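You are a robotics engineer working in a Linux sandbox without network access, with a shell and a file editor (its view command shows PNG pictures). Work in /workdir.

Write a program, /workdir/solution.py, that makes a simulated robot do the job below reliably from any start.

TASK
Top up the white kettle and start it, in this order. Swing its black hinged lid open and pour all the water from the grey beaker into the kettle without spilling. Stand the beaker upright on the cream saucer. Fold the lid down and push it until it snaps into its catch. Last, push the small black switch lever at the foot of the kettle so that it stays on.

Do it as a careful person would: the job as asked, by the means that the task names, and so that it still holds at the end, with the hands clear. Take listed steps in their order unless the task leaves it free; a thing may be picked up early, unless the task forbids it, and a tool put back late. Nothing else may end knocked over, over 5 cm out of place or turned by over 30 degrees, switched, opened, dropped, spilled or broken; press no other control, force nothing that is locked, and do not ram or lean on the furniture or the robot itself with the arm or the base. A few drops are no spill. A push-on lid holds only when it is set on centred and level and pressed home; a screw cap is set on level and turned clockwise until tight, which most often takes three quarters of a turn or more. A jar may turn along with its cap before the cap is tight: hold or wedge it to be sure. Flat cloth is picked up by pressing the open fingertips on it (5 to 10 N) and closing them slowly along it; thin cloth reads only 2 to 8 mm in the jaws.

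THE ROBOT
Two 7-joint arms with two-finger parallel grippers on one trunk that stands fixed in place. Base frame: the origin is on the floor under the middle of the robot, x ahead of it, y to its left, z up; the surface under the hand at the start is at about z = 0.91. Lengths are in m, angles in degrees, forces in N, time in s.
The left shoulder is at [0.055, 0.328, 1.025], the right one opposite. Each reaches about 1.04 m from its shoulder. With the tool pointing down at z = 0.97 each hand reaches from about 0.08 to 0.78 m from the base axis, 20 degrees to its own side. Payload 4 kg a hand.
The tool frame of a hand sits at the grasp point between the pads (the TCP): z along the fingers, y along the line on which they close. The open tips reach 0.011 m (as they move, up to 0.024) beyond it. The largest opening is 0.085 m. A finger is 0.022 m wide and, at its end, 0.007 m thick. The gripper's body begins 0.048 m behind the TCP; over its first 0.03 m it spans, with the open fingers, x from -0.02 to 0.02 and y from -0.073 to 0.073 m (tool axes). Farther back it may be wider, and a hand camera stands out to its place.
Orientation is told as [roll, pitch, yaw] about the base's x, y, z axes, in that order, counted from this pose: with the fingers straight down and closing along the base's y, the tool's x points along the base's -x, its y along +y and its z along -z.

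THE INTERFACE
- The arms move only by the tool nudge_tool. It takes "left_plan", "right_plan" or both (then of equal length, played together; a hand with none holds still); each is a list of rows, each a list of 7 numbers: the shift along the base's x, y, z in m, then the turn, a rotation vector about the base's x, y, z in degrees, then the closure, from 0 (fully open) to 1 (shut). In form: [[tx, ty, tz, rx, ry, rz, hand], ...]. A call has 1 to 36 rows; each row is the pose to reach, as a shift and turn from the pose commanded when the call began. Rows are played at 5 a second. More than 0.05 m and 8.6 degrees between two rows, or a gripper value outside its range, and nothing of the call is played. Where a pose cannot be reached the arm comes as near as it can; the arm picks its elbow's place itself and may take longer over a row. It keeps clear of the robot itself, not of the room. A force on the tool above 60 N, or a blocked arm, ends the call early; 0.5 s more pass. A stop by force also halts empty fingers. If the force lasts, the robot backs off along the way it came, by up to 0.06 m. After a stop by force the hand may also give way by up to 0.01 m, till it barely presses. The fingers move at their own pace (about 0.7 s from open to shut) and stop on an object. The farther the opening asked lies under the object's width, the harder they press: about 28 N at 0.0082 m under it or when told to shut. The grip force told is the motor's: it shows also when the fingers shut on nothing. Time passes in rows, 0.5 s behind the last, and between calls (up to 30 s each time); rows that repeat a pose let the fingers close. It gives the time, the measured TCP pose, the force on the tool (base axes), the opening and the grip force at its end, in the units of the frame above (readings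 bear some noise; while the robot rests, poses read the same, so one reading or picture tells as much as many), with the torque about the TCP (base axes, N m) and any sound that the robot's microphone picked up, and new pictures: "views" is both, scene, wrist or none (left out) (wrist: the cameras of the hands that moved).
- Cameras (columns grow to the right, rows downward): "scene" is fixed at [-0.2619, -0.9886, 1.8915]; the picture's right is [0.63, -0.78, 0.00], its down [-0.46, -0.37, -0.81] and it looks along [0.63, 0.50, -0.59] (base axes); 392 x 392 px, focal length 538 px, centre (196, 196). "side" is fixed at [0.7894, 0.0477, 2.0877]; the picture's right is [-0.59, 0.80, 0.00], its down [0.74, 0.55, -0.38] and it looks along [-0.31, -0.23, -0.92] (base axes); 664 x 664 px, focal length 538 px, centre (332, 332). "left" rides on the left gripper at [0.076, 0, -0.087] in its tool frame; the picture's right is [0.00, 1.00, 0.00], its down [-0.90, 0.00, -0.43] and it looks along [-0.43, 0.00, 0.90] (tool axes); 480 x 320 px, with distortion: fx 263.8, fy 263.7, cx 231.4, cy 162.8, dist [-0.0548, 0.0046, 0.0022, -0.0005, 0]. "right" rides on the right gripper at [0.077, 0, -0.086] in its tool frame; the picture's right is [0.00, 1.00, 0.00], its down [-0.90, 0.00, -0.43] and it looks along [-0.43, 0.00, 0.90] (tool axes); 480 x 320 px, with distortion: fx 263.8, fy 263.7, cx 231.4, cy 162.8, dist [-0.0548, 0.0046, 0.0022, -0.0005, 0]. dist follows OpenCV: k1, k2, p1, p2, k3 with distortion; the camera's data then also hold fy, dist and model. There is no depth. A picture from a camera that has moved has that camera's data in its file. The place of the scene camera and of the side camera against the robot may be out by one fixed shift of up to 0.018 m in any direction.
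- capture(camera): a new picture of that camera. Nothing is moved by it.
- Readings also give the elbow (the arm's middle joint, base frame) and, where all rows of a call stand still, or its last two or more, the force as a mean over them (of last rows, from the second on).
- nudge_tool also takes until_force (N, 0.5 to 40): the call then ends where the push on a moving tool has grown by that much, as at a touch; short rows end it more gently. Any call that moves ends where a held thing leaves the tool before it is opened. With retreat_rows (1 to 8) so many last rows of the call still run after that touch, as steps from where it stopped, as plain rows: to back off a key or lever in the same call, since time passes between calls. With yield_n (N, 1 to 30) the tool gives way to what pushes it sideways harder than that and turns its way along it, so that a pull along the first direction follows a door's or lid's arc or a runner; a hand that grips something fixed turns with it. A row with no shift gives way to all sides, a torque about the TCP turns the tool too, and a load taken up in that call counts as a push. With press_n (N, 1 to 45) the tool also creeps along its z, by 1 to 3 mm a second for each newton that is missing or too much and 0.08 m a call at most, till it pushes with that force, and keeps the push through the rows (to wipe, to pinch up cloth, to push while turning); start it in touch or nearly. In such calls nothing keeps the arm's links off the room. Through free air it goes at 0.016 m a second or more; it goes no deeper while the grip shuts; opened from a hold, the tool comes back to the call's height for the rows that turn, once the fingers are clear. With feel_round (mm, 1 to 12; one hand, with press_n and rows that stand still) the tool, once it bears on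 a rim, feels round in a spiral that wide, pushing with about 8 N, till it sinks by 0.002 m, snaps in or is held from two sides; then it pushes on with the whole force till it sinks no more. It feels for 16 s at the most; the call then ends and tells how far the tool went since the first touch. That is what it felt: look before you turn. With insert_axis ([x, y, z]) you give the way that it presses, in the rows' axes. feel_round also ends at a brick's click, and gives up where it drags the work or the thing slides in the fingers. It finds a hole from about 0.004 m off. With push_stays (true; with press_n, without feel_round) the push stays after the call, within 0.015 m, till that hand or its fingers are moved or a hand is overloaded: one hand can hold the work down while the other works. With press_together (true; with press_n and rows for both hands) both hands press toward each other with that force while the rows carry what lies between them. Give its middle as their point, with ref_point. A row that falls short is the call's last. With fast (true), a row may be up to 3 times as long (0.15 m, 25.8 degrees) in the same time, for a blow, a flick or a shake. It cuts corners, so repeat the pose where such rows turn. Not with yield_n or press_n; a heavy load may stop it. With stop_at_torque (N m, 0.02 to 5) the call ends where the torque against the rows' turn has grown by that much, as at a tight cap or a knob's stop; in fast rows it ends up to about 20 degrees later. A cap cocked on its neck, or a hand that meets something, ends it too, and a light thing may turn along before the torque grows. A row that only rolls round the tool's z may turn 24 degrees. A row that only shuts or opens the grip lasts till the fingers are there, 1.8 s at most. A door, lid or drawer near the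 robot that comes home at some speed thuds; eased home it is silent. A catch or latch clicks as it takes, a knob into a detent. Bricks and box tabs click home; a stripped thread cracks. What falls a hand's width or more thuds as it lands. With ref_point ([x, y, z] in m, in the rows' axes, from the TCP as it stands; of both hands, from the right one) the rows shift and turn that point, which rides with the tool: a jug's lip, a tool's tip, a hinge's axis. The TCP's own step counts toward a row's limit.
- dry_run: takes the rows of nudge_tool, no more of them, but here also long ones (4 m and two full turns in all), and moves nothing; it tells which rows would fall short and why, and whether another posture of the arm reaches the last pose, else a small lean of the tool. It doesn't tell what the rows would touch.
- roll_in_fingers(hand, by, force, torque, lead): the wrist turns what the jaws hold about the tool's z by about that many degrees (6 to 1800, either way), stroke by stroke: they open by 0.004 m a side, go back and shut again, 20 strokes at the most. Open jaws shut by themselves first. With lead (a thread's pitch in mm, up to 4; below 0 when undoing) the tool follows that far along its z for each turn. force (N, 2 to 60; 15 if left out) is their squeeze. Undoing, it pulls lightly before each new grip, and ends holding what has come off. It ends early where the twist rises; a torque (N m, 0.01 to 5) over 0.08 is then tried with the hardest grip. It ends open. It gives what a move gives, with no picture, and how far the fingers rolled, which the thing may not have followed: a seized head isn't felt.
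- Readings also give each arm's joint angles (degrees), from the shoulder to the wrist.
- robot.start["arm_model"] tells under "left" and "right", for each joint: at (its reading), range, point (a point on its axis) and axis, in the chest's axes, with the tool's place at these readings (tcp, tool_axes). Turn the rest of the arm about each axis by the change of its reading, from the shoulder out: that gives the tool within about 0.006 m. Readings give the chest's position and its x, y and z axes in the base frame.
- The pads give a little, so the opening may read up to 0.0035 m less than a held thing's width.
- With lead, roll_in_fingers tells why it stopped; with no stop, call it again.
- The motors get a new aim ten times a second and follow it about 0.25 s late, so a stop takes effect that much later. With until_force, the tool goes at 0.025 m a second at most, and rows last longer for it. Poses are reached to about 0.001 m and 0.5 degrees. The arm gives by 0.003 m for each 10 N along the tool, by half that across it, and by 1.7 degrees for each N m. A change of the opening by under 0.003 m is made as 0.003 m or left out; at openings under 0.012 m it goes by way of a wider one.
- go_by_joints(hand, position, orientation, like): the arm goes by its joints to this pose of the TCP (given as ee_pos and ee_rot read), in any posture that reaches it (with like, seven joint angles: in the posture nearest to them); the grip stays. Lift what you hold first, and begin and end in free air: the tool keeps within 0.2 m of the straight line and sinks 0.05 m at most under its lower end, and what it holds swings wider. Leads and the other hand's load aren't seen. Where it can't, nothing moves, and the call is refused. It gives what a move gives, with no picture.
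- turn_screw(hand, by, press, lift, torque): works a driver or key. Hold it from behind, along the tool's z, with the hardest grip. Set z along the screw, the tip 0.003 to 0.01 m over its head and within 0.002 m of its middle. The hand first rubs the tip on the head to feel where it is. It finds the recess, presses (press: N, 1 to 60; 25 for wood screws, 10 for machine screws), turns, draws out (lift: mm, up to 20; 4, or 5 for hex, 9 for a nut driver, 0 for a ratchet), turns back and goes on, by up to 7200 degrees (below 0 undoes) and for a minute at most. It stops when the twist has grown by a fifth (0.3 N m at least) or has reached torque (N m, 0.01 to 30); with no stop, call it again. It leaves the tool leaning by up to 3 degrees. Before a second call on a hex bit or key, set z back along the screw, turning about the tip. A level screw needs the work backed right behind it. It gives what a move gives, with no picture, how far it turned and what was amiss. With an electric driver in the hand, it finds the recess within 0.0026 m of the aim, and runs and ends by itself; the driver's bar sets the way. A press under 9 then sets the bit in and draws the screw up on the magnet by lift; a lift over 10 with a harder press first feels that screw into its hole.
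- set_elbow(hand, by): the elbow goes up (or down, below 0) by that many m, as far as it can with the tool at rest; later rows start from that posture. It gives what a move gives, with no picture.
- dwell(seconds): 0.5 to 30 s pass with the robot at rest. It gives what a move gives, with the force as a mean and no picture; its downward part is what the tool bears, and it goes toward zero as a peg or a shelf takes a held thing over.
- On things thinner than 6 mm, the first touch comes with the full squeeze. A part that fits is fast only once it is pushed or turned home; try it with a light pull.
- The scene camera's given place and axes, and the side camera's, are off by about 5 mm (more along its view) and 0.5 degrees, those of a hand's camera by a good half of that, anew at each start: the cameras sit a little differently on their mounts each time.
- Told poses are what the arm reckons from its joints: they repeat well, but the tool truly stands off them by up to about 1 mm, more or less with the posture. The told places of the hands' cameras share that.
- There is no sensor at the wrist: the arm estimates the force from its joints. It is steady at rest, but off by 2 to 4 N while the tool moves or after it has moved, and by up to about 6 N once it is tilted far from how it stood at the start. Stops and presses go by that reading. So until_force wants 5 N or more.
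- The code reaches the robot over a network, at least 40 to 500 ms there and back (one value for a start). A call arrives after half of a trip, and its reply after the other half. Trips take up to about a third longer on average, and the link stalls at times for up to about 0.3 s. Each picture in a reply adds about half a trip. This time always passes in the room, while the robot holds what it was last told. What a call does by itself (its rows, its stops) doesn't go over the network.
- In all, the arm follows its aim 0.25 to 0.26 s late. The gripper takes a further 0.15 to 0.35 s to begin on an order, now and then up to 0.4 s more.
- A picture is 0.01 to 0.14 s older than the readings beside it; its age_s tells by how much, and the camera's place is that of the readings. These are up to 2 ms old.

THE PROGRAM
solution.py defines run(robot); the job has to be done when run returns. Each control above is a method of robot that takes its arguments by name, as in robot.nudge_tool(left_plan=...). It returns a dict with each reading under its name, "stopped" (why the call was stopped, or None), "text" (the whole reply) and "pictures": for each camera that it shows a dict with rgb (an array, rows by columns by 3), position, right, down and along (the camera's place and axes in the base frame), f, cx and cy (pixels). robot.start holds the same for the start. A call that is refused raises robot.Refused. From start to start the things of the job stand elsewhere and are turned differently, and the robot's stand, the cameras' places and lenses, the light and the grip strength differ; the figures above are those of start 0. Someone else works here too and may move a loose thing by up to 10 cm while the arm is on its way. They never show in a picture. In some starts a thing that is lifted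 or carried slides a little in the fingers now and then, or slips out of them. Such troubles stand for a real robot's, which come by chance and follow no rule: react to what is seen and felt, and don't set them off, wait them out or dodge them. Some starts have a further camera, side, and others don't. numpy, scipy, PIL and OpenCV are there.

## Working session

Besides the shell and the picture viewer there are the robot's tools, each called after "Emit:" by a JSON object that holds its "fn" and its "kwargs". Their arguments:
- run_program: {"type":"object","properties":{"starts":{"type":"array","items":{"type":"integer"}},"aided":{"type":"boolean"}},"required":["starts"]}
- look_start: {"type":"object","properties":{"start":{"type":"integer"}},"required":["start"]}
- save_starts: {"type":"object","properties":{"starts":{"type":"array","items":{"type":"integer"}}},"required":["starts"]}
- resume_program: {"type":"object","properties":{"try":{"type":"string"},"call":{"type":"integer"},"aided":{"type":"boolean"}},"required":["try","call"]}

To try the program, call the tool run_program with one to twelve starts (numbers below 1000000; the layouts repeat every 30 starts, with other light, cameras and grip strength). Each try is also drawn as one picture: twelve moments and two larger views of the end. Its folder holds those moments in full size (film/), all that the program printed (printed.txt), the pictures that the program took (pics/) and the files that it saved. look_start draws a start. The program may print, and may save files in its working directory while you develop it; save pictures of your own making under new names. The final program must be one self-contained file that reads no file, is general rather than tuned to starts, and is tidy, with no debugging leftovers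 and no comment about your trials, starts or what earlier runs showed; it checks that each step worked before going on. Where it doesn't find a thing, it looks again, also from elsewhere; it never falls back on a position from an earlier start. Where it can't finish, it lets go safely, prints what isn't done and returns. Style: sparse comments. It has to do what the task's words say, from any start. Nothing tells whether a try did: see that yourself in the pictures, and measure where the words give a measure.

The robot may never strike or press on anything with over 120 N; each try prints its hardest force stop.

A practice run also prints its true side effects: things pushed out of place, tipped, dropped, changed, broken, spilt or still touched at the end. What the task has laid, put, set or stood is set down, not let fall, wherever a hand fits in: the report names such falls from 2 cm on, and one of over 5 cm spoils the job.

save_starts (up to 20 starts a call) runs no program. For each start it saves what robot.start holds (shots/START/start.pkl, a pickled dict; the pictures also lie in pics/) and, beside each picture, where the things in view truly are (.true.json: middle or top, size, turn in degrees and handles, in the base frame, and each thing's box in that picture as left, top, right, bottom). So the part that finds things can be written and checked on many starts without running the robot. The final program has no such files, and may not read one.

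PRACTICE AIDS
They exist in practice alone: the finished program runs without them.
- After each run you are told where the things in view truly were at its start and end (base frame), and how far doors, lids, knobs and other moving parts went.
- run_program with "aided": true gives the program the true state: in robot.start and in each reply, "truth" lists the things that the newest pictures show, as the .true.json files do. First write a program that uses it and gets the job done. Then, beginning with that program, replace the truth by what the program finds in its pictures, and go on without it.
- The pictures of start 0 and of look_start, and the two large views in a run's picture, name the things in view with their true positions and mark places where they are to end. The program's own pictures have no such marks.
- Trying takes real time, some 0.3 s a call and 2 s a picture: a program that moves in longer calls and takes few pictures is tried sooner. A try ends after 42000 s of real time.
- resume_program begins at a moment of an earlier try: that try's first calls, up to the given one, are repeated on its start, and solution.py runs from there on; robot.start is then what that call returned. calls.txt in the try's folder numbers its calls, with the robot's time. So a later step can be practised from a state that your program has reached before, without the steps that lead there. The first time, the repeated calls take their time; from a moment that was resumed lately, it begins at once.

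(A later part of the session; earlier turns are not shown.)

```bash
cd /workdir; cat p_core.py p_paths.py
```

```text
"""Top up the kettle and start it: lid open, pour, beaker on the saucer, lid shut, switch on."""
import contextlib
import copy
import itertools
from collections import namedtuple

import cv2
import numpy as np
from scipy.ndimage import gaussian_filter1d
from scipy.spatial import ConvexHull
from scipy.spatial.transform import Rotation

X, Y, UP = np.eye(3)
FINGERS_DOWN = np.diag([-1.0, 1.0, -1.0])
COUNTER = 0.91
OPEN = 0.0853
RANDOM = np.random.default_rng(0)

BEAKER_RADIUS, BEAKER_BORE, BEAKER_HEIGHT = 0.0365, 0.0338, 0.095
SAUCER_RADIUS, SAUCER_RIM, SAUCER_WELL = 0.075, 0.930, 0.916
BOTTLE_RADIUS, BOTTLE_TOP = 0.034, 1.13

# Kettle frame: origin on the floor under its axis, y towards the spout, x towards its back.
BODY_FOOT, MOUTH = 0.943, 1.122
HINGE = np.array([0.0, -0.0613, 1.125])
KNOB = np.array([0.0, 0.0135, 1.148])
LID_AJAR, LID_OPEN = 3.0, 82.0
LEVER_OUT = np.array([-0.866, -0.5, 0.0])
LEVER_PAD = 0.116 * LEVER_OUT + 0.951 * UP
HANDLE = np.array([[0, -0.061, 1.104], [0, -0.099, 1.107], [0, -0.114, 1.099], [0, -0.122, 1.085],
                   [0, -0.127, 0.996], [0, -0.120, 0.981], [0, -0.109, 0.972], [0, -0.078, 0.964]])


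class Trouble(Exception):
    pass


# ---------------------------------------------------------------- geometry

def length(v):
    return np.sqrt(np.einsum("...i,...i", v, v))


def unit(v):
    v = np.asarray(v, float)
    return v / length(v)[..., None]


def turn(axis, degrees):
    return Rotation.from_rotvec(np.asarray(axis) * np.radians(degrees)[..., None]).as_matrix()


def apply(R, v):
    return np.einsum("...ij,...j->...i", R, v)


def inverse(R):
    return np.swapaxes(R, -1, -2)


def turn_between(R0, R1):
    return Rotation.from_matrix(R1 @ inverse(R0)).as_rotvec()


def heading(degrees):
    return apply(turn(UP, degrees), X)


def bearing(v):
    return np.degrees(np.arctan2(v[..., 1], v[..., 0]))


def aim(yaw, pitch, roll=0.0):
    """Fingers along this heading, this far below level, the camera on top at roll 0."""
    return turn(UP, yaw) @ turn(Y, pitch - 90.0) @ FINGERS_DOWN @ turn(UP, roll + 180.0)


def blend(a, b, share):
    spin = Rotation.from_rotvec(turn_between(a[1], b[1]) * share).as_matrix()
    return a[0] + (b[0] - a[0]) * share, spin @ a[1]


def level(xy, z):
    return np.asarray(xy, float)[..., :2] @ np.eye(3)[:2] + z * UP


def tip_reach(width):
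    return float(np.interp(width, [0.0, 0.025, 0.05, 0.072, OPEN], [0.024, 0.0235, 0.021, 0.016, 0.011]))


class Kettle:
    def __init__(self, x, y, yaw, z=0.0, lid=0.0):
        self.origin, self.yaw, self.axes, self.lid = np.array([x, y, z]), yaw, turn(UP, yaw), lid

    def at(self, point):
        return self.origin + np.asarray(point) @ self.axes.T

    def on_lid(self, point, angle):
        return self.at(HINGE + (np.asarray(point) - HINGE) @ turn(X, angle).T)


# ---------------------------------------------------------------- clearance: distances of points, given as columns

def norm(columns):
    return np.sqrt((columns * columns).sum(0))


def cylinder(middle, axis, radius, half, taper=0.0):
    def distance(p):
        d = p - middle[:, None]
        h = axis @ d
        out, end = norm(d - np.outer(axis, h)) - radius + taper * np.clip(h, -half, half), np.abs(h) - half
        return np.minimum(np.maximum(out, end), 0) + norm(np.maximum([out, end], 0))
    return distance


def post(xy, radius, top, taper=0.0):
    return cylinder(level(xy, (top + COUNTER) / 2), UP, radius, (top - COUNTER) / 2, taper)


def rod(a, b, radius):
    def distance(p):
        d = p - a[:, None]
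        return norm(d - np.outer(b - a, np.clip((b - a) @ d / length(b - a) ** 2, 0, 1))) - radius
    return distance


def block(kettle, low, high):
    def distance(p):
        local = kettle.axes.T @ (p - kettle.origin[:, None])
        out = np.maximum(np.c_[low] - local, local - np.c_[high])
        return np.minimum(out.max(0), 0) + norm(np.maximum(out, 0))
    return distance


def kettle_obstacles(k):
    """(name, distance function, clearance wanted) for the kettle and the corner that it stands in."""
    normal = k.axes @ turn(X, k.lid) @ UP
    return [("counter", lambda p: p[2] - COUNTER, 0.02),
            ("wall", block(k, [0.15, -2, 0], [1, 2, 3]), 0.03),
            ("shelf", block(k, [-0.035, -2, 1.41], [1, 2, 3]), 0.04),
            ("tap", block(k, [-0.11, -0.61, 0], [1, -0.5, 1.3]), 0.04),
            ("iron", block(k, [-0.4, 0.27, 0], [1, 0.6, 1.04]), 0.04),
            ("body", post(k.origin, 0.0705, MOUTH, 0.1), 0.018),
            ("body", rod(k.at([0, 0.05, 1.105]), k.at([0, 0.07, 1.112]), 0.012), 0.018),
            ("lever", post(k.origin, 0.091, 0.934), 0.015),
            ("lever", rod(k.at(LEVER_PAD - 0.04 * LEVER_OUT), k.at(LEVER_PAD), 0.013), 0.02),
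            ("handle", rod(k.at([0, -0.06, 1.103]), k.at([0, -0.115, 1.1]), 0.015), 0.015),
            ("handle", rod(k.at([0, -0.117, 1.1]), k.at([0, -0.12, 0.98]), 0.018), 0.015),
            ("lid", cylinder(k.on_lid([0, 0, 1.126], k.lid), normal, 0.058, 0.008), 0.02),
            ("lid", cylinder(k.on_lid(KNOB, k.lid), normal, 0.011, 0.005), 0.02)]


def hand_balls(width):
    """Balls (x, y, z, radius) that cover the hand; the first four are the fingers."""
    shut, side, tip = 1 - width / OPEN, width / 2 + 0.005, tip_reach(width)
    pairs = [(0, side, tip - 0.008, 0.012), (0, side, tip - 0.026, 0.013),
             (0, side + 0.011, tip - 0.047, 0.017), (0, 0.056 - 0.02 * shut, -0.06 + 0.014 * shut, 0.018),
             (0, 0.054 - 0.003 * shut, -0.085 + 0.021 * shut, 0.018), (0, 0.018, -0.076, 0.027),
             (0.06, 0.027, -0.151, 0.024)]
    balls = [(x, s * y, z, r) for x, y, z, r in pairs for s in (1, -1)]
    balls += [(0, 0, z, 0.041) for z in (-0.12, -0.155, -0.19, -0.23)]
    balls += [(0, 0, -0.27, 0.05), (0, 0, -0.31, 0.058), (-0.04, 0, -0.101, 0.025),
              (0.081, 0, -0.1, 0.02), (0.055, 0, -0.113, 0.012)]
    return np.array(balls)


# ---------------------------------------------------------------- arm model and path search

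class Chain:
    """Batched kinematics of one arm."""

    def __init__(self, start, side):
        model, chest = start["arm_model"][side], np.array(start["chest position"])
        axes = np.array(start["chest axes"]).T
        self.rest, self.limits = np.radians(model["at"]), np.radians(model["range"]).T
        self.points, self.axes = chest + np.array(model["point"]) @ axes.T, unit(model["axis"]) @ axes.T
        self.tcp = chest + axes @ model["tcp"]
        self.tool = Rotation.from_matrix(axes @ np.array(model["tool_axes"]).T).as_matrix()
        self.skew = [np.cross(np.eye(3), a) for a in self.axes]
        self.shoulder = self.points[1]

    def forward(self, q):
        R, t = np.tile(np.eye(3), (len(q), 1, 1)), 0.0
        points, axes = np.empty((2, len(q), 7, 3))
        for i, K in enumerate(self.skew):
            points[:, i], axes[:, i] = R @ self.points[i] + t, R @ self.axes[i]
            a = (q[:, i] - self.rest[i])[:, None, None]
            R = R @ (np.eye(3) + np.sin(a) * K + (1 - np.cos(a)) * (K @ K))
            t = points[:, i] - R @ self.points[i]
        return R @ self.tcp + t, R @ self.tool, points, axes

    def follow(self, q, pose, rounds=2):
        """The least change of the joints towards a pose, as the arm makes it, and the miss before the last round."""
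        for _ in range(rounds):
            p, R, points, axes = self.forward(q)
            miss = np.concatenate([pose[0] - p, 0.3 * turn_between(R, pose[1])], 1)
            Jt = np.concatenate([np.cross(axes, p[:, None] - points), 0.3 * axes], 2)
            step = (Jt @ np.linalg.solve(inverse(Jt) @ Jt + 2e-5 * np.eye(6), miss[..., None]))[..., 0]
            step /= np.maximum(1, np.abs(step).max(1, keepdims=True) / 0.5)
            q = np.clip(q + step, *self.limits)
        return q, length(miss)

    def balls(self, q, hand):
        p, R, points, _ = self.forward(q)
        shoulder, elbow, wrist = points[:, 1], points[:, 3], points[:, 5]
        links = [elbow + (wrist - elbow) * s for s in (0.8, 0.6, 0.4, 0.2, 0)] + [0.7 * elbow + 0.3 * shoulder]
        middles = np.concatenate([p[:, None] + hand[..., :3] @ inverse(R), np.stack(links, 1)], 1)
        radii = np.r_[hand.reshape(-1, *hand.shape[-2:])[0, :, 3], 0.047, 0.047, 0.05, 0.055, 0.07, 0.055]
        return middles, radii


# A straight piece of path: its end pose, the jaws' opening, what the fingers (or the whole hand) may come
# close to, and points of a held thing in the tool frame.
Leg = namedtuple("Leg", "pose width touch skip load", defaults=(OPEN, (), (), None))
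Plan = namedtuple("Plan", "values joints cost worst why")


class Search:
    """Finds the free values of a path, and a posture to begin it in, by playing many on the arm model."""

    def __init__(self, chain, obstacles):
        self.chain, self.obstacles, self.margins = chain, obstacles, {}

    def note(self, name, margin):
        self.margins[name] = np.minimum(self.margins.get(name, 1.0), margin)

    def check_room(self, q, leg, wider=1.0):
        hand = hand_balls(leg.width)
        own = len(hand)
        if leg.load is not None:
            load = np.broadcast_to(leg.load, (len(q), *leg.load.shape[-2:]))
            hand = np.concatenate([np.tile(hand, (len(q), 1, 1)), np.pad(load, ((0, 0), (0, 0), (0, 1)))], 1)
        middles, radii = self.chain.balls(q, hand)
        columns = middles.T.reshape(3, -1)
        for name, distance, wanted in self.obstacles:
            if name in leg.skip:
                continue
            gaps = distance(columns).reshape(len(radii), -1) - radii[:, None]
            if name in leg.touch:
                gaps[:4] = gaps[own:hand.shape[-2]] = 1.0
            if name == "own base":
                gaps = gaps[:-6]
            self.note(name, gaps.min(0) / (wanted * wider))

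    def check_joints(self, q):
        low, high = self.chain.limits
        self.note("joint range", np.degrees(np.minimum(q - low, high - q)).min(1) / 20)
        self.note("straight wrist", 0.3 + np.degrees(np.abs(q[:, 5])) / 30)

    def check_swing(self, q0, q1, leg):
        ends = self.chain.forward(q0)[0], self.chain.forward(q1)[0]
        for share in np.linspace(0.15, 0.85, 6):
            q = q0 + (q1 - q0) * share
            p = self.chain.forward(q)[0]
            self.check_room(q, leg, 1.5)
            self.note("swing", (0.19 - length(p - ends[0] - (ends[1] - ends[0]) * share)) / 0.05)
            self.note("swing", (p[:, 2] - np.minimum(ends[0][:, 2], ends[1][:, 2]) + 0.045) / 0.02)

    def play(self, q, legs):
        pose = self.chain.forward(q)[:2]
        for leg in legs:
            end = np.broadcast_to(leg.pose[0], pose[0].shape), np.broadcast_to(leg.pose[1], pose[1].shape)
            size = np.maximum(length(end[0] - pose[0]) / 0.04, np.degrees(length(turn_between(pose[1], end[1]))) / 10)
            steps = int(np.percentile(size, 80)) + 1
            for i in range(1, steps + 1):
                before = q
                q, miss = self.chain.follow(q, blend(pose, end, i / steps), 3)
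                self.note("reach", 1.1 - miss / 0.002)
                self.note("whip", (45 - np.degrees(np.abs(q - before)).max(1) / np.maximum(size / steps, 0.5)) / 25)
                self.check_joints(q)
                self.check_room(q, leg)
            pose = end

    def best(self, build, ranges, now, guess, rounds, repost=False, size=160):
        """build(values) gives the legs and a cost; with repost, the first leg is a move by joints."""
        names, rng = list(ranges), RANDOM
        low, high = np.array([ranges[n] for n in names], float).reshape(-1, 2).T
        now = np.tile(now, (size, 1))
        values, q = rng.uniform(low, high, (size, len(names))), now.copy()
        values[0] = np.clip([guess.get(n, v) for n, v in zip(names, values[0])], low, high)
        if repost:
            q[size // 4:] = rng.uniform(*(0.7 * self.chain.limits), (size - size // 4, 7))
            q[size // 4:, 3] = 1.2
        for step in range(rounds):
            self.margins = {}
            legs, cost = build(dict(zip(names, values.T)))
            if repost:
                first = legs[0].pose
                q, _ = self.chain.follow(q, (first[0], np.broadcast_to(first[1], (size, 3, 3))), 25 if step == 0 else 10)
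                self.check_swing(now, q, legs[0])
                cost = cost + 0.004 * length(q - now)
            self.play(q, legs)
            margins = np.array([np.broadcast_to(m, size) for m in self.margins.values()])
            lack = np.minimum(1 - margins, 4 + np.log1p(np.abs(margins)))
            cost = cost + (lack ** 2).sum(0)
            order = np.argsort(cost)
            top = order[0]
            plan = Plan(dict(zip(names, values[top])), q[top], cost[top], margins[:, top].min(),
                        list(self.margins)[margins[:, top].argmin()])
            keep = size // 10
            parents = order[np.r_[np.arange(keep), rng.integers(0, keep, size - keep)]]
            spread = 0.3 * 0.75 ** step * rng.uniform(0.2, 1, (size, 1)) * (np.arange(size) >= keep)[:, None]
            values = np.clip(values[parents] + spread * (high - low) * rng.normal(size=values.shape), low, high)
            q = q[parents] + (3 * spread * rng.normal(size=q.shape) if repost else 0)
        return plan


# ---------------------------------------------------------------- the paths of the job

GRIP_DEPTH, GRIP_SHORT = 0.031, 0.003
KNOB_WIDTH, KNOB_GAP = 0.022, 0.05
PALM, PRY_ANGLE = np.array([-0.02, 0, -0.05]), 9.0
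CAMERA = np.array([0.076, 0, -0.087])
FULL_TILT = 112.0

KNOB_RANGES = dict(yaw=(-25, 35), pitch=(15, 45))
POUR_RANGES = dict(way=(-50, 50), way_end=(-60, 30), lean=(5, 45), height=(0.025, 0.06))
LEVER_RANGES = dict(yaw=(-20, 80), pitch=(35, 70), roll=(-25, 25))

# A standing beaker: the middle of its rim, and its axis. A held one: that point and its axes in the tool frame.
Beaker = namedtuple("Beaker", "rim axis")
Hold = namedtuple("Hold", "rim axes")


def drawn_back(pose, back, up=0.0):
    return pose[0] - back * pose[1][..., :, 2] + up * UP, pose[1]


def view_pose(point, v, dip):
    """The hand's camera at a distance from a point, which it sees this far below the fingers' direction."""
    R, sight = aim(v["yaw"], v["pitch"]), aim(v["yaw"], v["pitch"] + dip)[..., :, 2]
    return point - v["distance"][..., None] * sight - apply(R, CAMERA), R


def knob_pose(kettle, v, angle):
    """The pads' lower front corners on the knob, clear of the lid's dome."""
    R = turn(kettle.axes[:, 0], angle) @ aim(kettle.yaw + v["yaw"], v["pitch"])
    return kettle.on_lid(KNOB, angle) - apply(R, [-0.004, 0, tip_reach(KNOB_WIDTH) - 0.009]), R


def knob_cost(v):
    return ((v["yaw"] - 5) / 100) ** 2 + ((v["pitch"] - 30) / 50) ** 2


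def swing_legs(kettle, v, begin, end):
    first, last = knob_pose(kettle, v, begin), knob_pose(kettle, v, end)
    near = dict(touch=("body",), skip=("lid",))
    legs = [Leg(drawn_back(first, 0.16, 0.02)), Leg(drawn_back(first, 0.06), KNOB_GAP), Leg(first, KNOB_GAP, **near)]
    legs += [Leg(knob_pose(kettle, v, a), KNOB_WIDTH, **near) for a in np.linspace(begin, end, 9)[1:]]
    return legs + [Leg(drawn_back(last, 0.13), KNOB_GAP, **near), Leg(drawn_back(knob_pose(kettle, v, 0), 0.18, 0.02))]


def pry_pose(kettle, v, angle=0.0, up=0.0):
    """Level fingers round the knob and the palm on the lid near its hinge, tipped up about the palm."""
    flat, tipped = aim(kettle.yaw + v["pry"], -2.0), aim(kettle.yaw + v["pry"], -2.0 - angle)
    palm = kettle.at(KNOB) + apply(flat, PALM - [0, 0, 0.011]) + up * UP
    return palm - apply(tipped, PALM), tipped


def pry_legs(kettle, v):
    grip, near = pry_pose(kettle, v), dict(skip=("lid", "body", "handle"))
    front, before = Leg(drawn_back(knob_pose(kettle, v, 0), 0.16, 0.02)), Leg(drawn_back(grip, 0.05, 0.06), KNOB_GAP)
    over = Leg(drawn_back(grip, 0, 0.028), 0.04, **near)
    return [front, before, over, Leg(pry_pose(kettle, v, PRY_ANGLE), 0.04, **near), over, before._replace(**near), front]


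def poke_pose(point, R):
    """The shut fingers' lowest end edge on a point."""
    edge = -0.009 * np.clip(3 * R[..., 2, :1], -1, 1) * X + tip_reach(0.0) * UP
    return point - apply(R, edge), R


def press_legs(kettle, v):
    touch = poke_pose(kettle.at(KNOB + 0.004 * UP), aim(kettle.yaw + v["yaw"], v["steep"]))
    front, over = drawn_back(knob_pose(kettle, v, 0), 0.16, 0.02), drawn_back(touch, 0, 0.015)
    near = dict(touch=("body",), skip=("lid",))
    return [Leg(front), Leg(drawn_back(over, 0.05), 0.0), Leg(over, 0.0, **near), Leg(touch, 0.0, **near)]


def lever_legs(kettle, v):
    touch = poke_pose(kettle.at(LEVER_PAD), aim(kettle.yaw + v["yaw"], v["pitch"], v["roll"]))
    over, near = drawn_back(touch, 0, 0.025), ("lever", "counter")
    return [Leg(drawn_back(over, 0.16, 0.08)), Leg(drawn_back(over, 0.05), 0.0), Leg(over, 0.0, near), Leg(touch, 0.0, near),
            Leg(drawn_back(touch, 0, -0.012), 0.0, near)]


def hold_of(pose, rim, upright=UP):
    axis = apply(inverse(pose[1]), upright)
    ahead = unit(np.cross(Y, axis))
    ahead = ahead * np.sign(ahead[..., 2:])
    return Hold(apply(inverse(pose[1]), rim - pose[0]), np.stack([ahead, np.cross(axis, ahead), axis], -1))


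def carrying(hold, rim, axes):
    R = axes @ inverse(hold.axes)
    return rim - apply(R, hold.rim), R


def loaded(pose, hold, touch=()):
    """A leg with the beaker in the hand."""
    points = np.concatenate([ring(BEAKER_RADIUS, -depth, 10) for depth in np.linspace(0, BEAKER_HEIGHT, 4)])
    return Leg(pose, 2 * BEAKER_RADIUS, touch, ("beaker",), hold.rim[..., None, :] + points @ inverse(hold.axes))


def fetch_legs(rim, v):
    grip = rim - GRIP_DEPTH * UP - GRIP_SHORT * heading(v["yaw"]), aim(v["yaw"], v["pitch"])
    before = grip[0] - 0.075 * heading(v["yaw"]) + 0.035 * UP, grip[1]
    above = before[0] - 0.015 * heading(v["yaw"]) + 0.13 * UP, grip[1]
    hold = hold_of(grip, rim)
    lifted = loaded(drawn_back(grip, 0, 0.1), hold, ("counter", "saucer", "lever", "bottle", "handle"))
    return [Leg(above), Leg(before, touch=("beaker",)), Leg(grip, skip=("beaker",)), lifted], hold


def pour_pose(kettle, v, hold, tilt):
    """The beaker tipped to the hand's right, its lip just short of the middle of the kettle's mouth."""
    way = kettle.yaw - 90 + v["way"] + (v["way_end"] - v["way"]) * tilt / FULL_TILT
    ahead = heading(way)
    swing = turn(heading(way + 90), np.broadcast_to(tilt, np.shape(way)))
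    height = MOUTH + v["height"] + np.interp(tilt, [0, 30, 50, 70, 90], [0.085, 0.075, 0.048, 0.018, 0])
    lip = kettle.at([0, 0.004, 0]) + height[..., None] * UP - 0.014 * ahead
    return carrying(hold, lip - BEAKER_RADIUS * apply(swing, ahead), swing @ turn(UP, way + 90 - v["lean"]))


def pour_legs(kettle, v, hold):
    """From the front of the kettle to the full tilt and back."""
    tilts = np.linspace(0, FULL_TILT, 9)
    poses = [pour_pose(kettle, v, hold, tilt) for tilt in np.r_[tilts, tilts[-3::-2]]]
    front = poses[0][0] - 0.16 * kettle.axes[:, 0], poses[0][1]
    return [loaded(pose, hold) for pose in (front, *poses, front)]


def place_legs(spot, v, hold):
    down = carrying(hold, spot + BEAKER_HEIGHT * UP, turn(UP, v["set_yaw"]))
    away = down[0] - 0.07 * heading(v["set_yaw"]) + 0.04 * UP, down[1]
    return [loaded(drawn_back(down, 0, 0.08), hold), loaded(down, hold, ("counter", "saucer")),
            Leg(away, skip=("beaker",)), Leg(drawn_back(away, 0.02, 0.14), skip=("beaker",))]


def robot_obstacles(chain, other, joints):
    points = other.forward(joints[None])
    line = [*points[2][0, [1, 3, 5]], points[0][0]]
    return [("other arm", rod(a, b, 0.09), 0.05) for a, b in zip(line, line[1:])] + [
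        ("mast", rod(np.array([-0.02, 0, 0.7]), np.array([-0.02, 0, 1.9]), 0.06), 0.05),
        ("own base", rod(chain.shoulder - 0.3 * UP, chain.shoulder, 0.07), 0.04)]
```

```bash
cd /workdir; cat p_view.py p_find.py
```

```text
# ---------------------------------------------------------------- pictures

def ramp(value, zero, one):
    return np.clip((value - zero) / (one - zero), 0, 1)


def arc(radius, z, begin, end, count):
    return radius * heading(np.linspace(begin, end, count)) + z * UP


def ring(radius, z, count=48):
    return arc(radius, z, 0, 360, count + 1)[:-1]


class View:
    """One picture with its camera's place, and a mask of what is hidden in it."""

    def __init__(self, picture):
        self.picture = picture
        self.position = np.array(picture["position"], float)
        self.axes = Rotation.from_matrix(np.array([picture[k] for k in ("right", "down", "along")], float).T).as_matrix()
        self.rgb = cv2.GaussianBlur(np.asarray(picture["rgb"], np.float32), (0, 0), 0.6)
        grey = self.rgb.mean(2)
        self.light = grey / max(np.percentile(grey, 85), 1.0)
        red, green, blue = np.moveaxis(np.log(cv2.GaussianBlur(self.rgb, (0, 0), 0.7) + 4), 2, 0)
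        self.redness, self.yellowness = red - green, green - blue
        self.tones = np.dstack([np.sqrt(self.light), self.redness, self.yellowness])
        self.free = np.pad(np.ones_like(grey[3:-3, 3:-3]), 3)

    def corrected(self, change):
        """The camera's place after a shift (m) and a turn (degrees) in its own axes."""
        return self.position + self.axes @ change[:3], self.axes @ turn(change[3:], 1.0)

    def project(self, points, place=None):
        position, axes = place or (self.position, self.axes)
        c, d = self.picture, (points - position) @ axes
        depth = np.maximum(d[..., 2], 1e-4)
        x, y = np.clip(d[..., 0] / depth, -2, 2), np.clip(d[..., 1] / depth, -2, 2)
        k1, k2, p1, p2, k3 = c.get("dist", np.zeros(5))
        r = x * x + y * y
        gain = 1 + r * (k1 + r * (k2 + r * k3))
        u = x * gain + 2 * p1 * x * y + p2 * (r + 2 * x * x)
        v = y * gain + 2 * p2 * x * y + p1 * (r + 2 * y * y)
        return np.stack([c["cx"] - 0.5 + c["f"] * u, c["cy"] - 0.5 + c.get("fy", c["f"]) * v], -1)

    def scale(self, points):
        """Pixels a metre at these points."""
        return self.picture["f"] / np.maximum((points - self.position) @ self.axes[:, 2], 0.02)

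    @staticmethod
    def sample(image, pixels):
        flat = pixels.reshape(len(pixels), -1, 2).astype(np.float32)
        values = cv2.remap(image.astype(np.float32), flat, None, cv2.INTER_LINEAR, borderMode=cv2.BORDER_CONSTANT)
        return values.reshape(*pixels.shape[:-1], *image.shape[2:])

    def mean(self, image, points, weights=1.0):
        """The picture's mean over each row of points, and the share of them that is in sight."""
        pixels = self.project(points)
        free = self.sample(self.free, pixels) * weights
        return (self.sample(image, pixels) * free).sum(-1) / (free.sum(-1) + 1e-6), free.mean(-1)

    def facing(self, spots, points):
        """The points set about each spot, with their x towards the camera."""
        toward = unit((self.position - spots) * [1, 1, 0] + 1e-9 * X)
        return spots[:, None] + points @ np.stack([toward, np.cross(UP, toward), 0 * toward + UP], 1)

    def contrast(self, image, inside, outside):
        (a, seen_a), (b, seen_b) = self.mean(image, inside), self.mean(image, outside)
        return (a - b) * np.minimum(seen_a, seen_b)

    def without(self, parts):
        """The same picture with these convex parts masked."""
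        view = copy.copy(self)
        view.free = self.free.copy()
        for points in parts:
            if ((points - self.position) @ self.axes[:, 2]).min() > 0.005:
                hull = cv2.convexHull(np.round(self.project(points) * 16).astype(np.int32))
                cv2.fillConvexPoly(view.free, hull, 0, shift=4)
        return view

    def without_balls(self, middles, radii):
        return self.without([middle + ring(radius, 0, 12) @ self.axes.T for middle, radius in zip(middles, radii)])

    def outline(self, points, step=2.5):
        """Evenly spaced points on the silhouette of a convex part, as mixes of its corners, with outward normals."""
        pixels = self.project(points)
        first = cv2.convexHull(pixels.astype(np.float32), returnPoints=False)[:, 0]
        second = np.roll(first, -1)
        sides = pixels[second] - pixels[first] + 1e-9
        ends = np.cumsum(length(sides))
        along = np.arange(step / 2, ends[-1], max(step, ends[-1] / 160))
        i = np.searchsorted(ends, along)
        share = (1 - (ends[i] - along) / length(sides[i]))[:, None]
        return (first[i], second[i], share), unit(sides[i][:, ::-1] * [1, -1])

    def edges(self, pixels, normals, rising, reach):
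        """Where the strongest edge lies along each normal (pixels), and its strength: in rising light, or else in any tone."""
        steps = np.arange(-reach - 1, reach + 1.01, 0.5)
        line = pixels[:, None] + steps[:, None] * normals[:, None]
        side = (normals[:, ::-1] * [1, -1])[:, None]
        profile = sum(self.sample(self.tones, line + s * side) for s in (-1, 0, 1)) / 3
        slope = profile[:, 2:] - profile[:, :-2]
        strength = np.where(np.reshape(rising, (-1, 1)), np.maximum(slope[..., 0], 0), length(slope * [0.6, 0.8, 0.8]))
        peak = (strength[:, 1:-1] >= strength[:, :-2]) & (strength[:, 1:-1] > strength[:, 2:])
        i = np.argmax(strength[:, 1:-1] * peak * np.exp(-0.5 * (steps[2:-2] / reach) ** 2), 1) + 1
        a, b, c = (strength[np.arange(len(i)), i + k] for k in (-1, 0, 1))
        offset = steps[i + 1] + 0.25 * (a - c) / np.minimum(a - 2 * b + c, -1e-9)
        found = peak.any(1)
        return np.where(found, offset, 0), b * found

    def in_sight(self, pixels, normals):
        return np.minimum(self.sample(self.free, pixels + 2 * normals), self.sample(self.free, pixels - 2 * normals)) > 0.99


def mix(points, corners):
    first, second, share = corners
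    return points[first] + (points[second] - points[first]) * share


Fit = namedtuple("Fit", "values share count")


def fit_edges(view, trace, guess, spread, reaches, faint=0.02):
    """Moves a model's outline onto the edges of a picture.

    trace(values) gives a function from values to the outline's pixels, their normals, and where the light rises along
    them. The fit tells the share of the outline that lies on an edge, and the number of its points.
    """
    guess, spread = np.array(guess, float), np.array(spread, float)
    values, share, count = guess.copy(), 0.0, 0
    for reach in reaches:
        pixels, normals, rising = trace(values)
        count = len(normals)
        if count < 15:
            return Fit(values, 0.0, count)
        here = pixels(values)
        offsets, strength = view.edges(here, normals, rising, reach)
        weights = ramp(strength, faint, 4 * faint)
        J = np.stack([((pixels(values + 0.01 * s) - here) * normals).sum(1) / 0.01 for s in np.diag(spread)], 1)
        step = np.zeros(len(values))
        for width in (reach, reach / 2, reach / 3, reach / 3):
            w = weights / (1 + ((offsets - J @ step) / max(width, 0.8)) ** 2) ** 2
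            step = np.linalg.solve((J.T * w) @ J + np.eye(len(step)), (J.T * w) @ offsets - (values - guess) / spread)
        values = values + step * spread
        share = float(np.mean((np.abs(offsets - J @ step) < 1.2) & (weights > 0.25)))
    return Fit(values, share, count)


def best_fit(view, trace, guess, spread, reach, faint=0.02):
    """The best of fits that begin with searches of different widths."""
    fits = []
    for first in (reach, reach / 2, reach / 4):
        reaches = np.round(np.geomspace(max(first, 3), 2, 3 + int(first > 6) + int(first > 12)))
        fits.append(fit_edges(view, trace, guess, spread, reaches, faint))
        if fits[-1].share > 0.85:
            break
    return max(fits, key=lambda fit: fit.share)


# ---------------------------------------------------------------- finding things roughly

def grid(middle, reach, step):
    steps = np.arange(-round(reach / step), round(reach / step) + 1) * step
    spots = np.stack(np.meshgrid(steps, steps, 0.0), -1).reshape(-1, 3)
    return level(middle, 0.0) + spots[length(spots) <= reach]


def peaks(score, spots, least, count=3):
    """The best spots, at least a beaker's width apart."""
    scores = score(spots)
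    for _ in range(count):
        best = spots[np.argmax(scores)]
        if scores.max() < least:
            return
        near = grid(best, 0.016, 0.002)
        yield near[np.argmax(score(near))]
        scores[length(spots - best) < 2 * BEAKER_RADIUS] = -np.inf


def body_radius(z):
    return np.interp(z, [BODY_FOOT, MOUTH], [0.079, 0.060])


def kettle_score(views, spots):
    """A black top and a black foot, each against something lighter, with white between them."""
    top = np.r_[ring(0.04, 1.125, 10), ring(0.018, 1.125, 4)], arc(0.076, 1.125, 80, 280, 12)
    foot = arc(0.084, 0.926, -70, 70, 12), arc(0.112, COUNTER, -70, 70, 12)
    body = np.concatenate([arc(body_radius(z), z, -55, 55, 6) for z in (0.96, 1.0, 1.04, 1.08)])
    total = 0.0
    for view in views:
        black, pale = ramp(view.light, 0.36, 0.2), ramp(view.light, 0.35, 0.6) * ramp(view.redness, 0.16, 0.1)
        white, seen = view.mean(pale, view.facing(spots, body))
        total = total + (white - 0.7) * seen
        for inside, outside in (top, foot):
            total = total + view.contrast(black, view.facing(spots, inside), view.facing(spots, outside))
    return total


def kettle_yaw(views, spot):
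    """The turn that puts handle and lever on something darker than what lies beside them."""
    yaws = np.arange(-180, 180, 3.0)
    line = np.linspace(0, 1, 4, endpoint=False)[:, None, None] * np.diff(HANDLE, axis=0) + HANDLE[:-1]
    black = np.r_[line.reshape(-1, 3), [LEVER_PAD - back * LEVER_OUT for back in (-0.004, 0, 0.004, 0.008, 0.012)]]
    points, total = spot + black @ inverse(turn(UP, yaws)), 0.0
    for view in views:
        rays = points[:, :, None] + unit(view.position - points)[:, :, None] * np.linspace(0.015, 0.3, 20)[:, None]
        clear = post(spot, 0.074, MOUTH + 0.012, 0.1)(rays.reshape(-1, 3).T).reshape(rays.shape[:3]).min(2) > 0
        shade, pixels = np.log(view.light + 0.05), view.project(points)
        across = 0.02 * view.scale(spot + UP) * ring(1, 0, 8)[:, :2]
        around = view.sample(shade, pixels[:, :, None] + across)
        sides = np.minimum(around[..., :4], around[..., 4:]).max(-1)
        ridge = ramp(sides - view.sample(shade, pixels), 0.2, 0.7) * ramp(view.sample(view.light, pixels), 0.6, 0.4)
        total = total + ((ridge - 0.3) * clear * view.sample(view.free, pixels)).mean(1)
    total = gaussian_filter1d(total, 1.0, mode="wrap")
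    return float(yaws[np.argmax(total)])


def against_wood(view, kettle):
    """Lightness, redness and yellowness of a picture against those of the worktop in front of the kettle."""
    pixels = view.project(level(grid(kettle.at([-0.2, -0.12, 0]), 0.2, 0.01), COUNTER))
    pixels = pixels[view.sample(view.free, pixels) > 0.99]
    wood = 0.8, 0.18, 0.25
    if len(pixels) > 40:
        colours = np.array([view.sample(image, pixels) for image in (view.light, view.redness, view.yellowness)])
        wood = np.median(colours[:, colours[1] >= np.percentile(colours[1], 20)], 1)
    return view.light / wood[0], view.redness - wood[1], view.yellowness - wood[2]


def patch_score(view, match, wood, inside, outside):
    (filled, seen), (spread, seen_round) = view.mean(match, inside), view.mean(match, outside)
    backed = 0.6 + 0.4 * view.mean(wood, outside)[0]
    return ((filled - spread) * backed - 0.15) * np.sqrt(seen * seen_round)


def upright(view, spots, radius, low, high):
    """Points within and round the silhouette of a standing cylinder."""
    wide = radius + 0.012
    inside = np.r_[arc(0.8 * radius, low, -90, 90, 7), arc(0.8 * radius, high, 90, 270, 7),
                   ring(0.75 * radius, (low + high) / 2, 8), ring(0.3 * radius, high, 3)]
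    sides = [[0, s * wide, z] for s in (1, -1) for z in np.linspace(low, high, 5)[1:-1]]
    outside = np.r_[arc(wide, low, -90, 90, 8), arc(wide, high, 90, 270, 8), sides]
    return view.facing(spots, inside), view.facing(spots, outside)


def beaker_score(view, kettle, spots):
    light, red, yellow = against_wood(view, kettle)
    grey = ramp(red, -0.05, -0.1) * ramp(yellow, -0.1, -0.2) * ramp(light, 1.35, 1.1)
    shape = upright(view, spots, BEAKER_RADIUS, COUNTER + 0.004, COUNTER + BEAKER_HEIGHT)
    return patch_score(view, grey, ramp(red, -0.1, -0.05), *shape)


def saucer_score(view, kettle, spots):
    light, red, yellow = against_wood(view, kettle)
    cream = ramp(red, -0.06, -0.11) * ramp(yellow, -0.36, -0.27) * ramp(light, 0.6, 0.9)
    inside = np.r_[ring(0.064, SAUCER_RIM - 0.003, 20), ring(0.04, SAUCER_WELL, 8)]
    shape = spots[:, None] + inside, spots[:, None] + ring(0.087, SAUCER_RIM, 24)
    return patch_score(view, cream, ramp(red, -0.1, -0.05), *shape)


def bottle_score(view, kettle, spots):
    yellow = ramp(view.yellowness, 0.6, 0.9) * ramp(view.redness, 0.36, 0.24)
    return view.contrast(yellow, *upright(view, spots, 0.014, BOTTLE_TOP - 0.014, BOTTLE_TOP))


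def likely_spots(score, view, kettle, least, count=3):
    """Places on the worktop round the kettle that look like the thing."""
    spots = grid(kettle.at([-0.18, -0.1, 0]), 0.45, 0.008)
    spots = spots[(length(spots - level(kettle.origin, 0)) > 0.1) & ((spots - kettle.origin) @ kettle.axes[:, 0] < 0.17)]
    return peaks(lambda spots: score(view, kettle, spots), spots, least, count)
```

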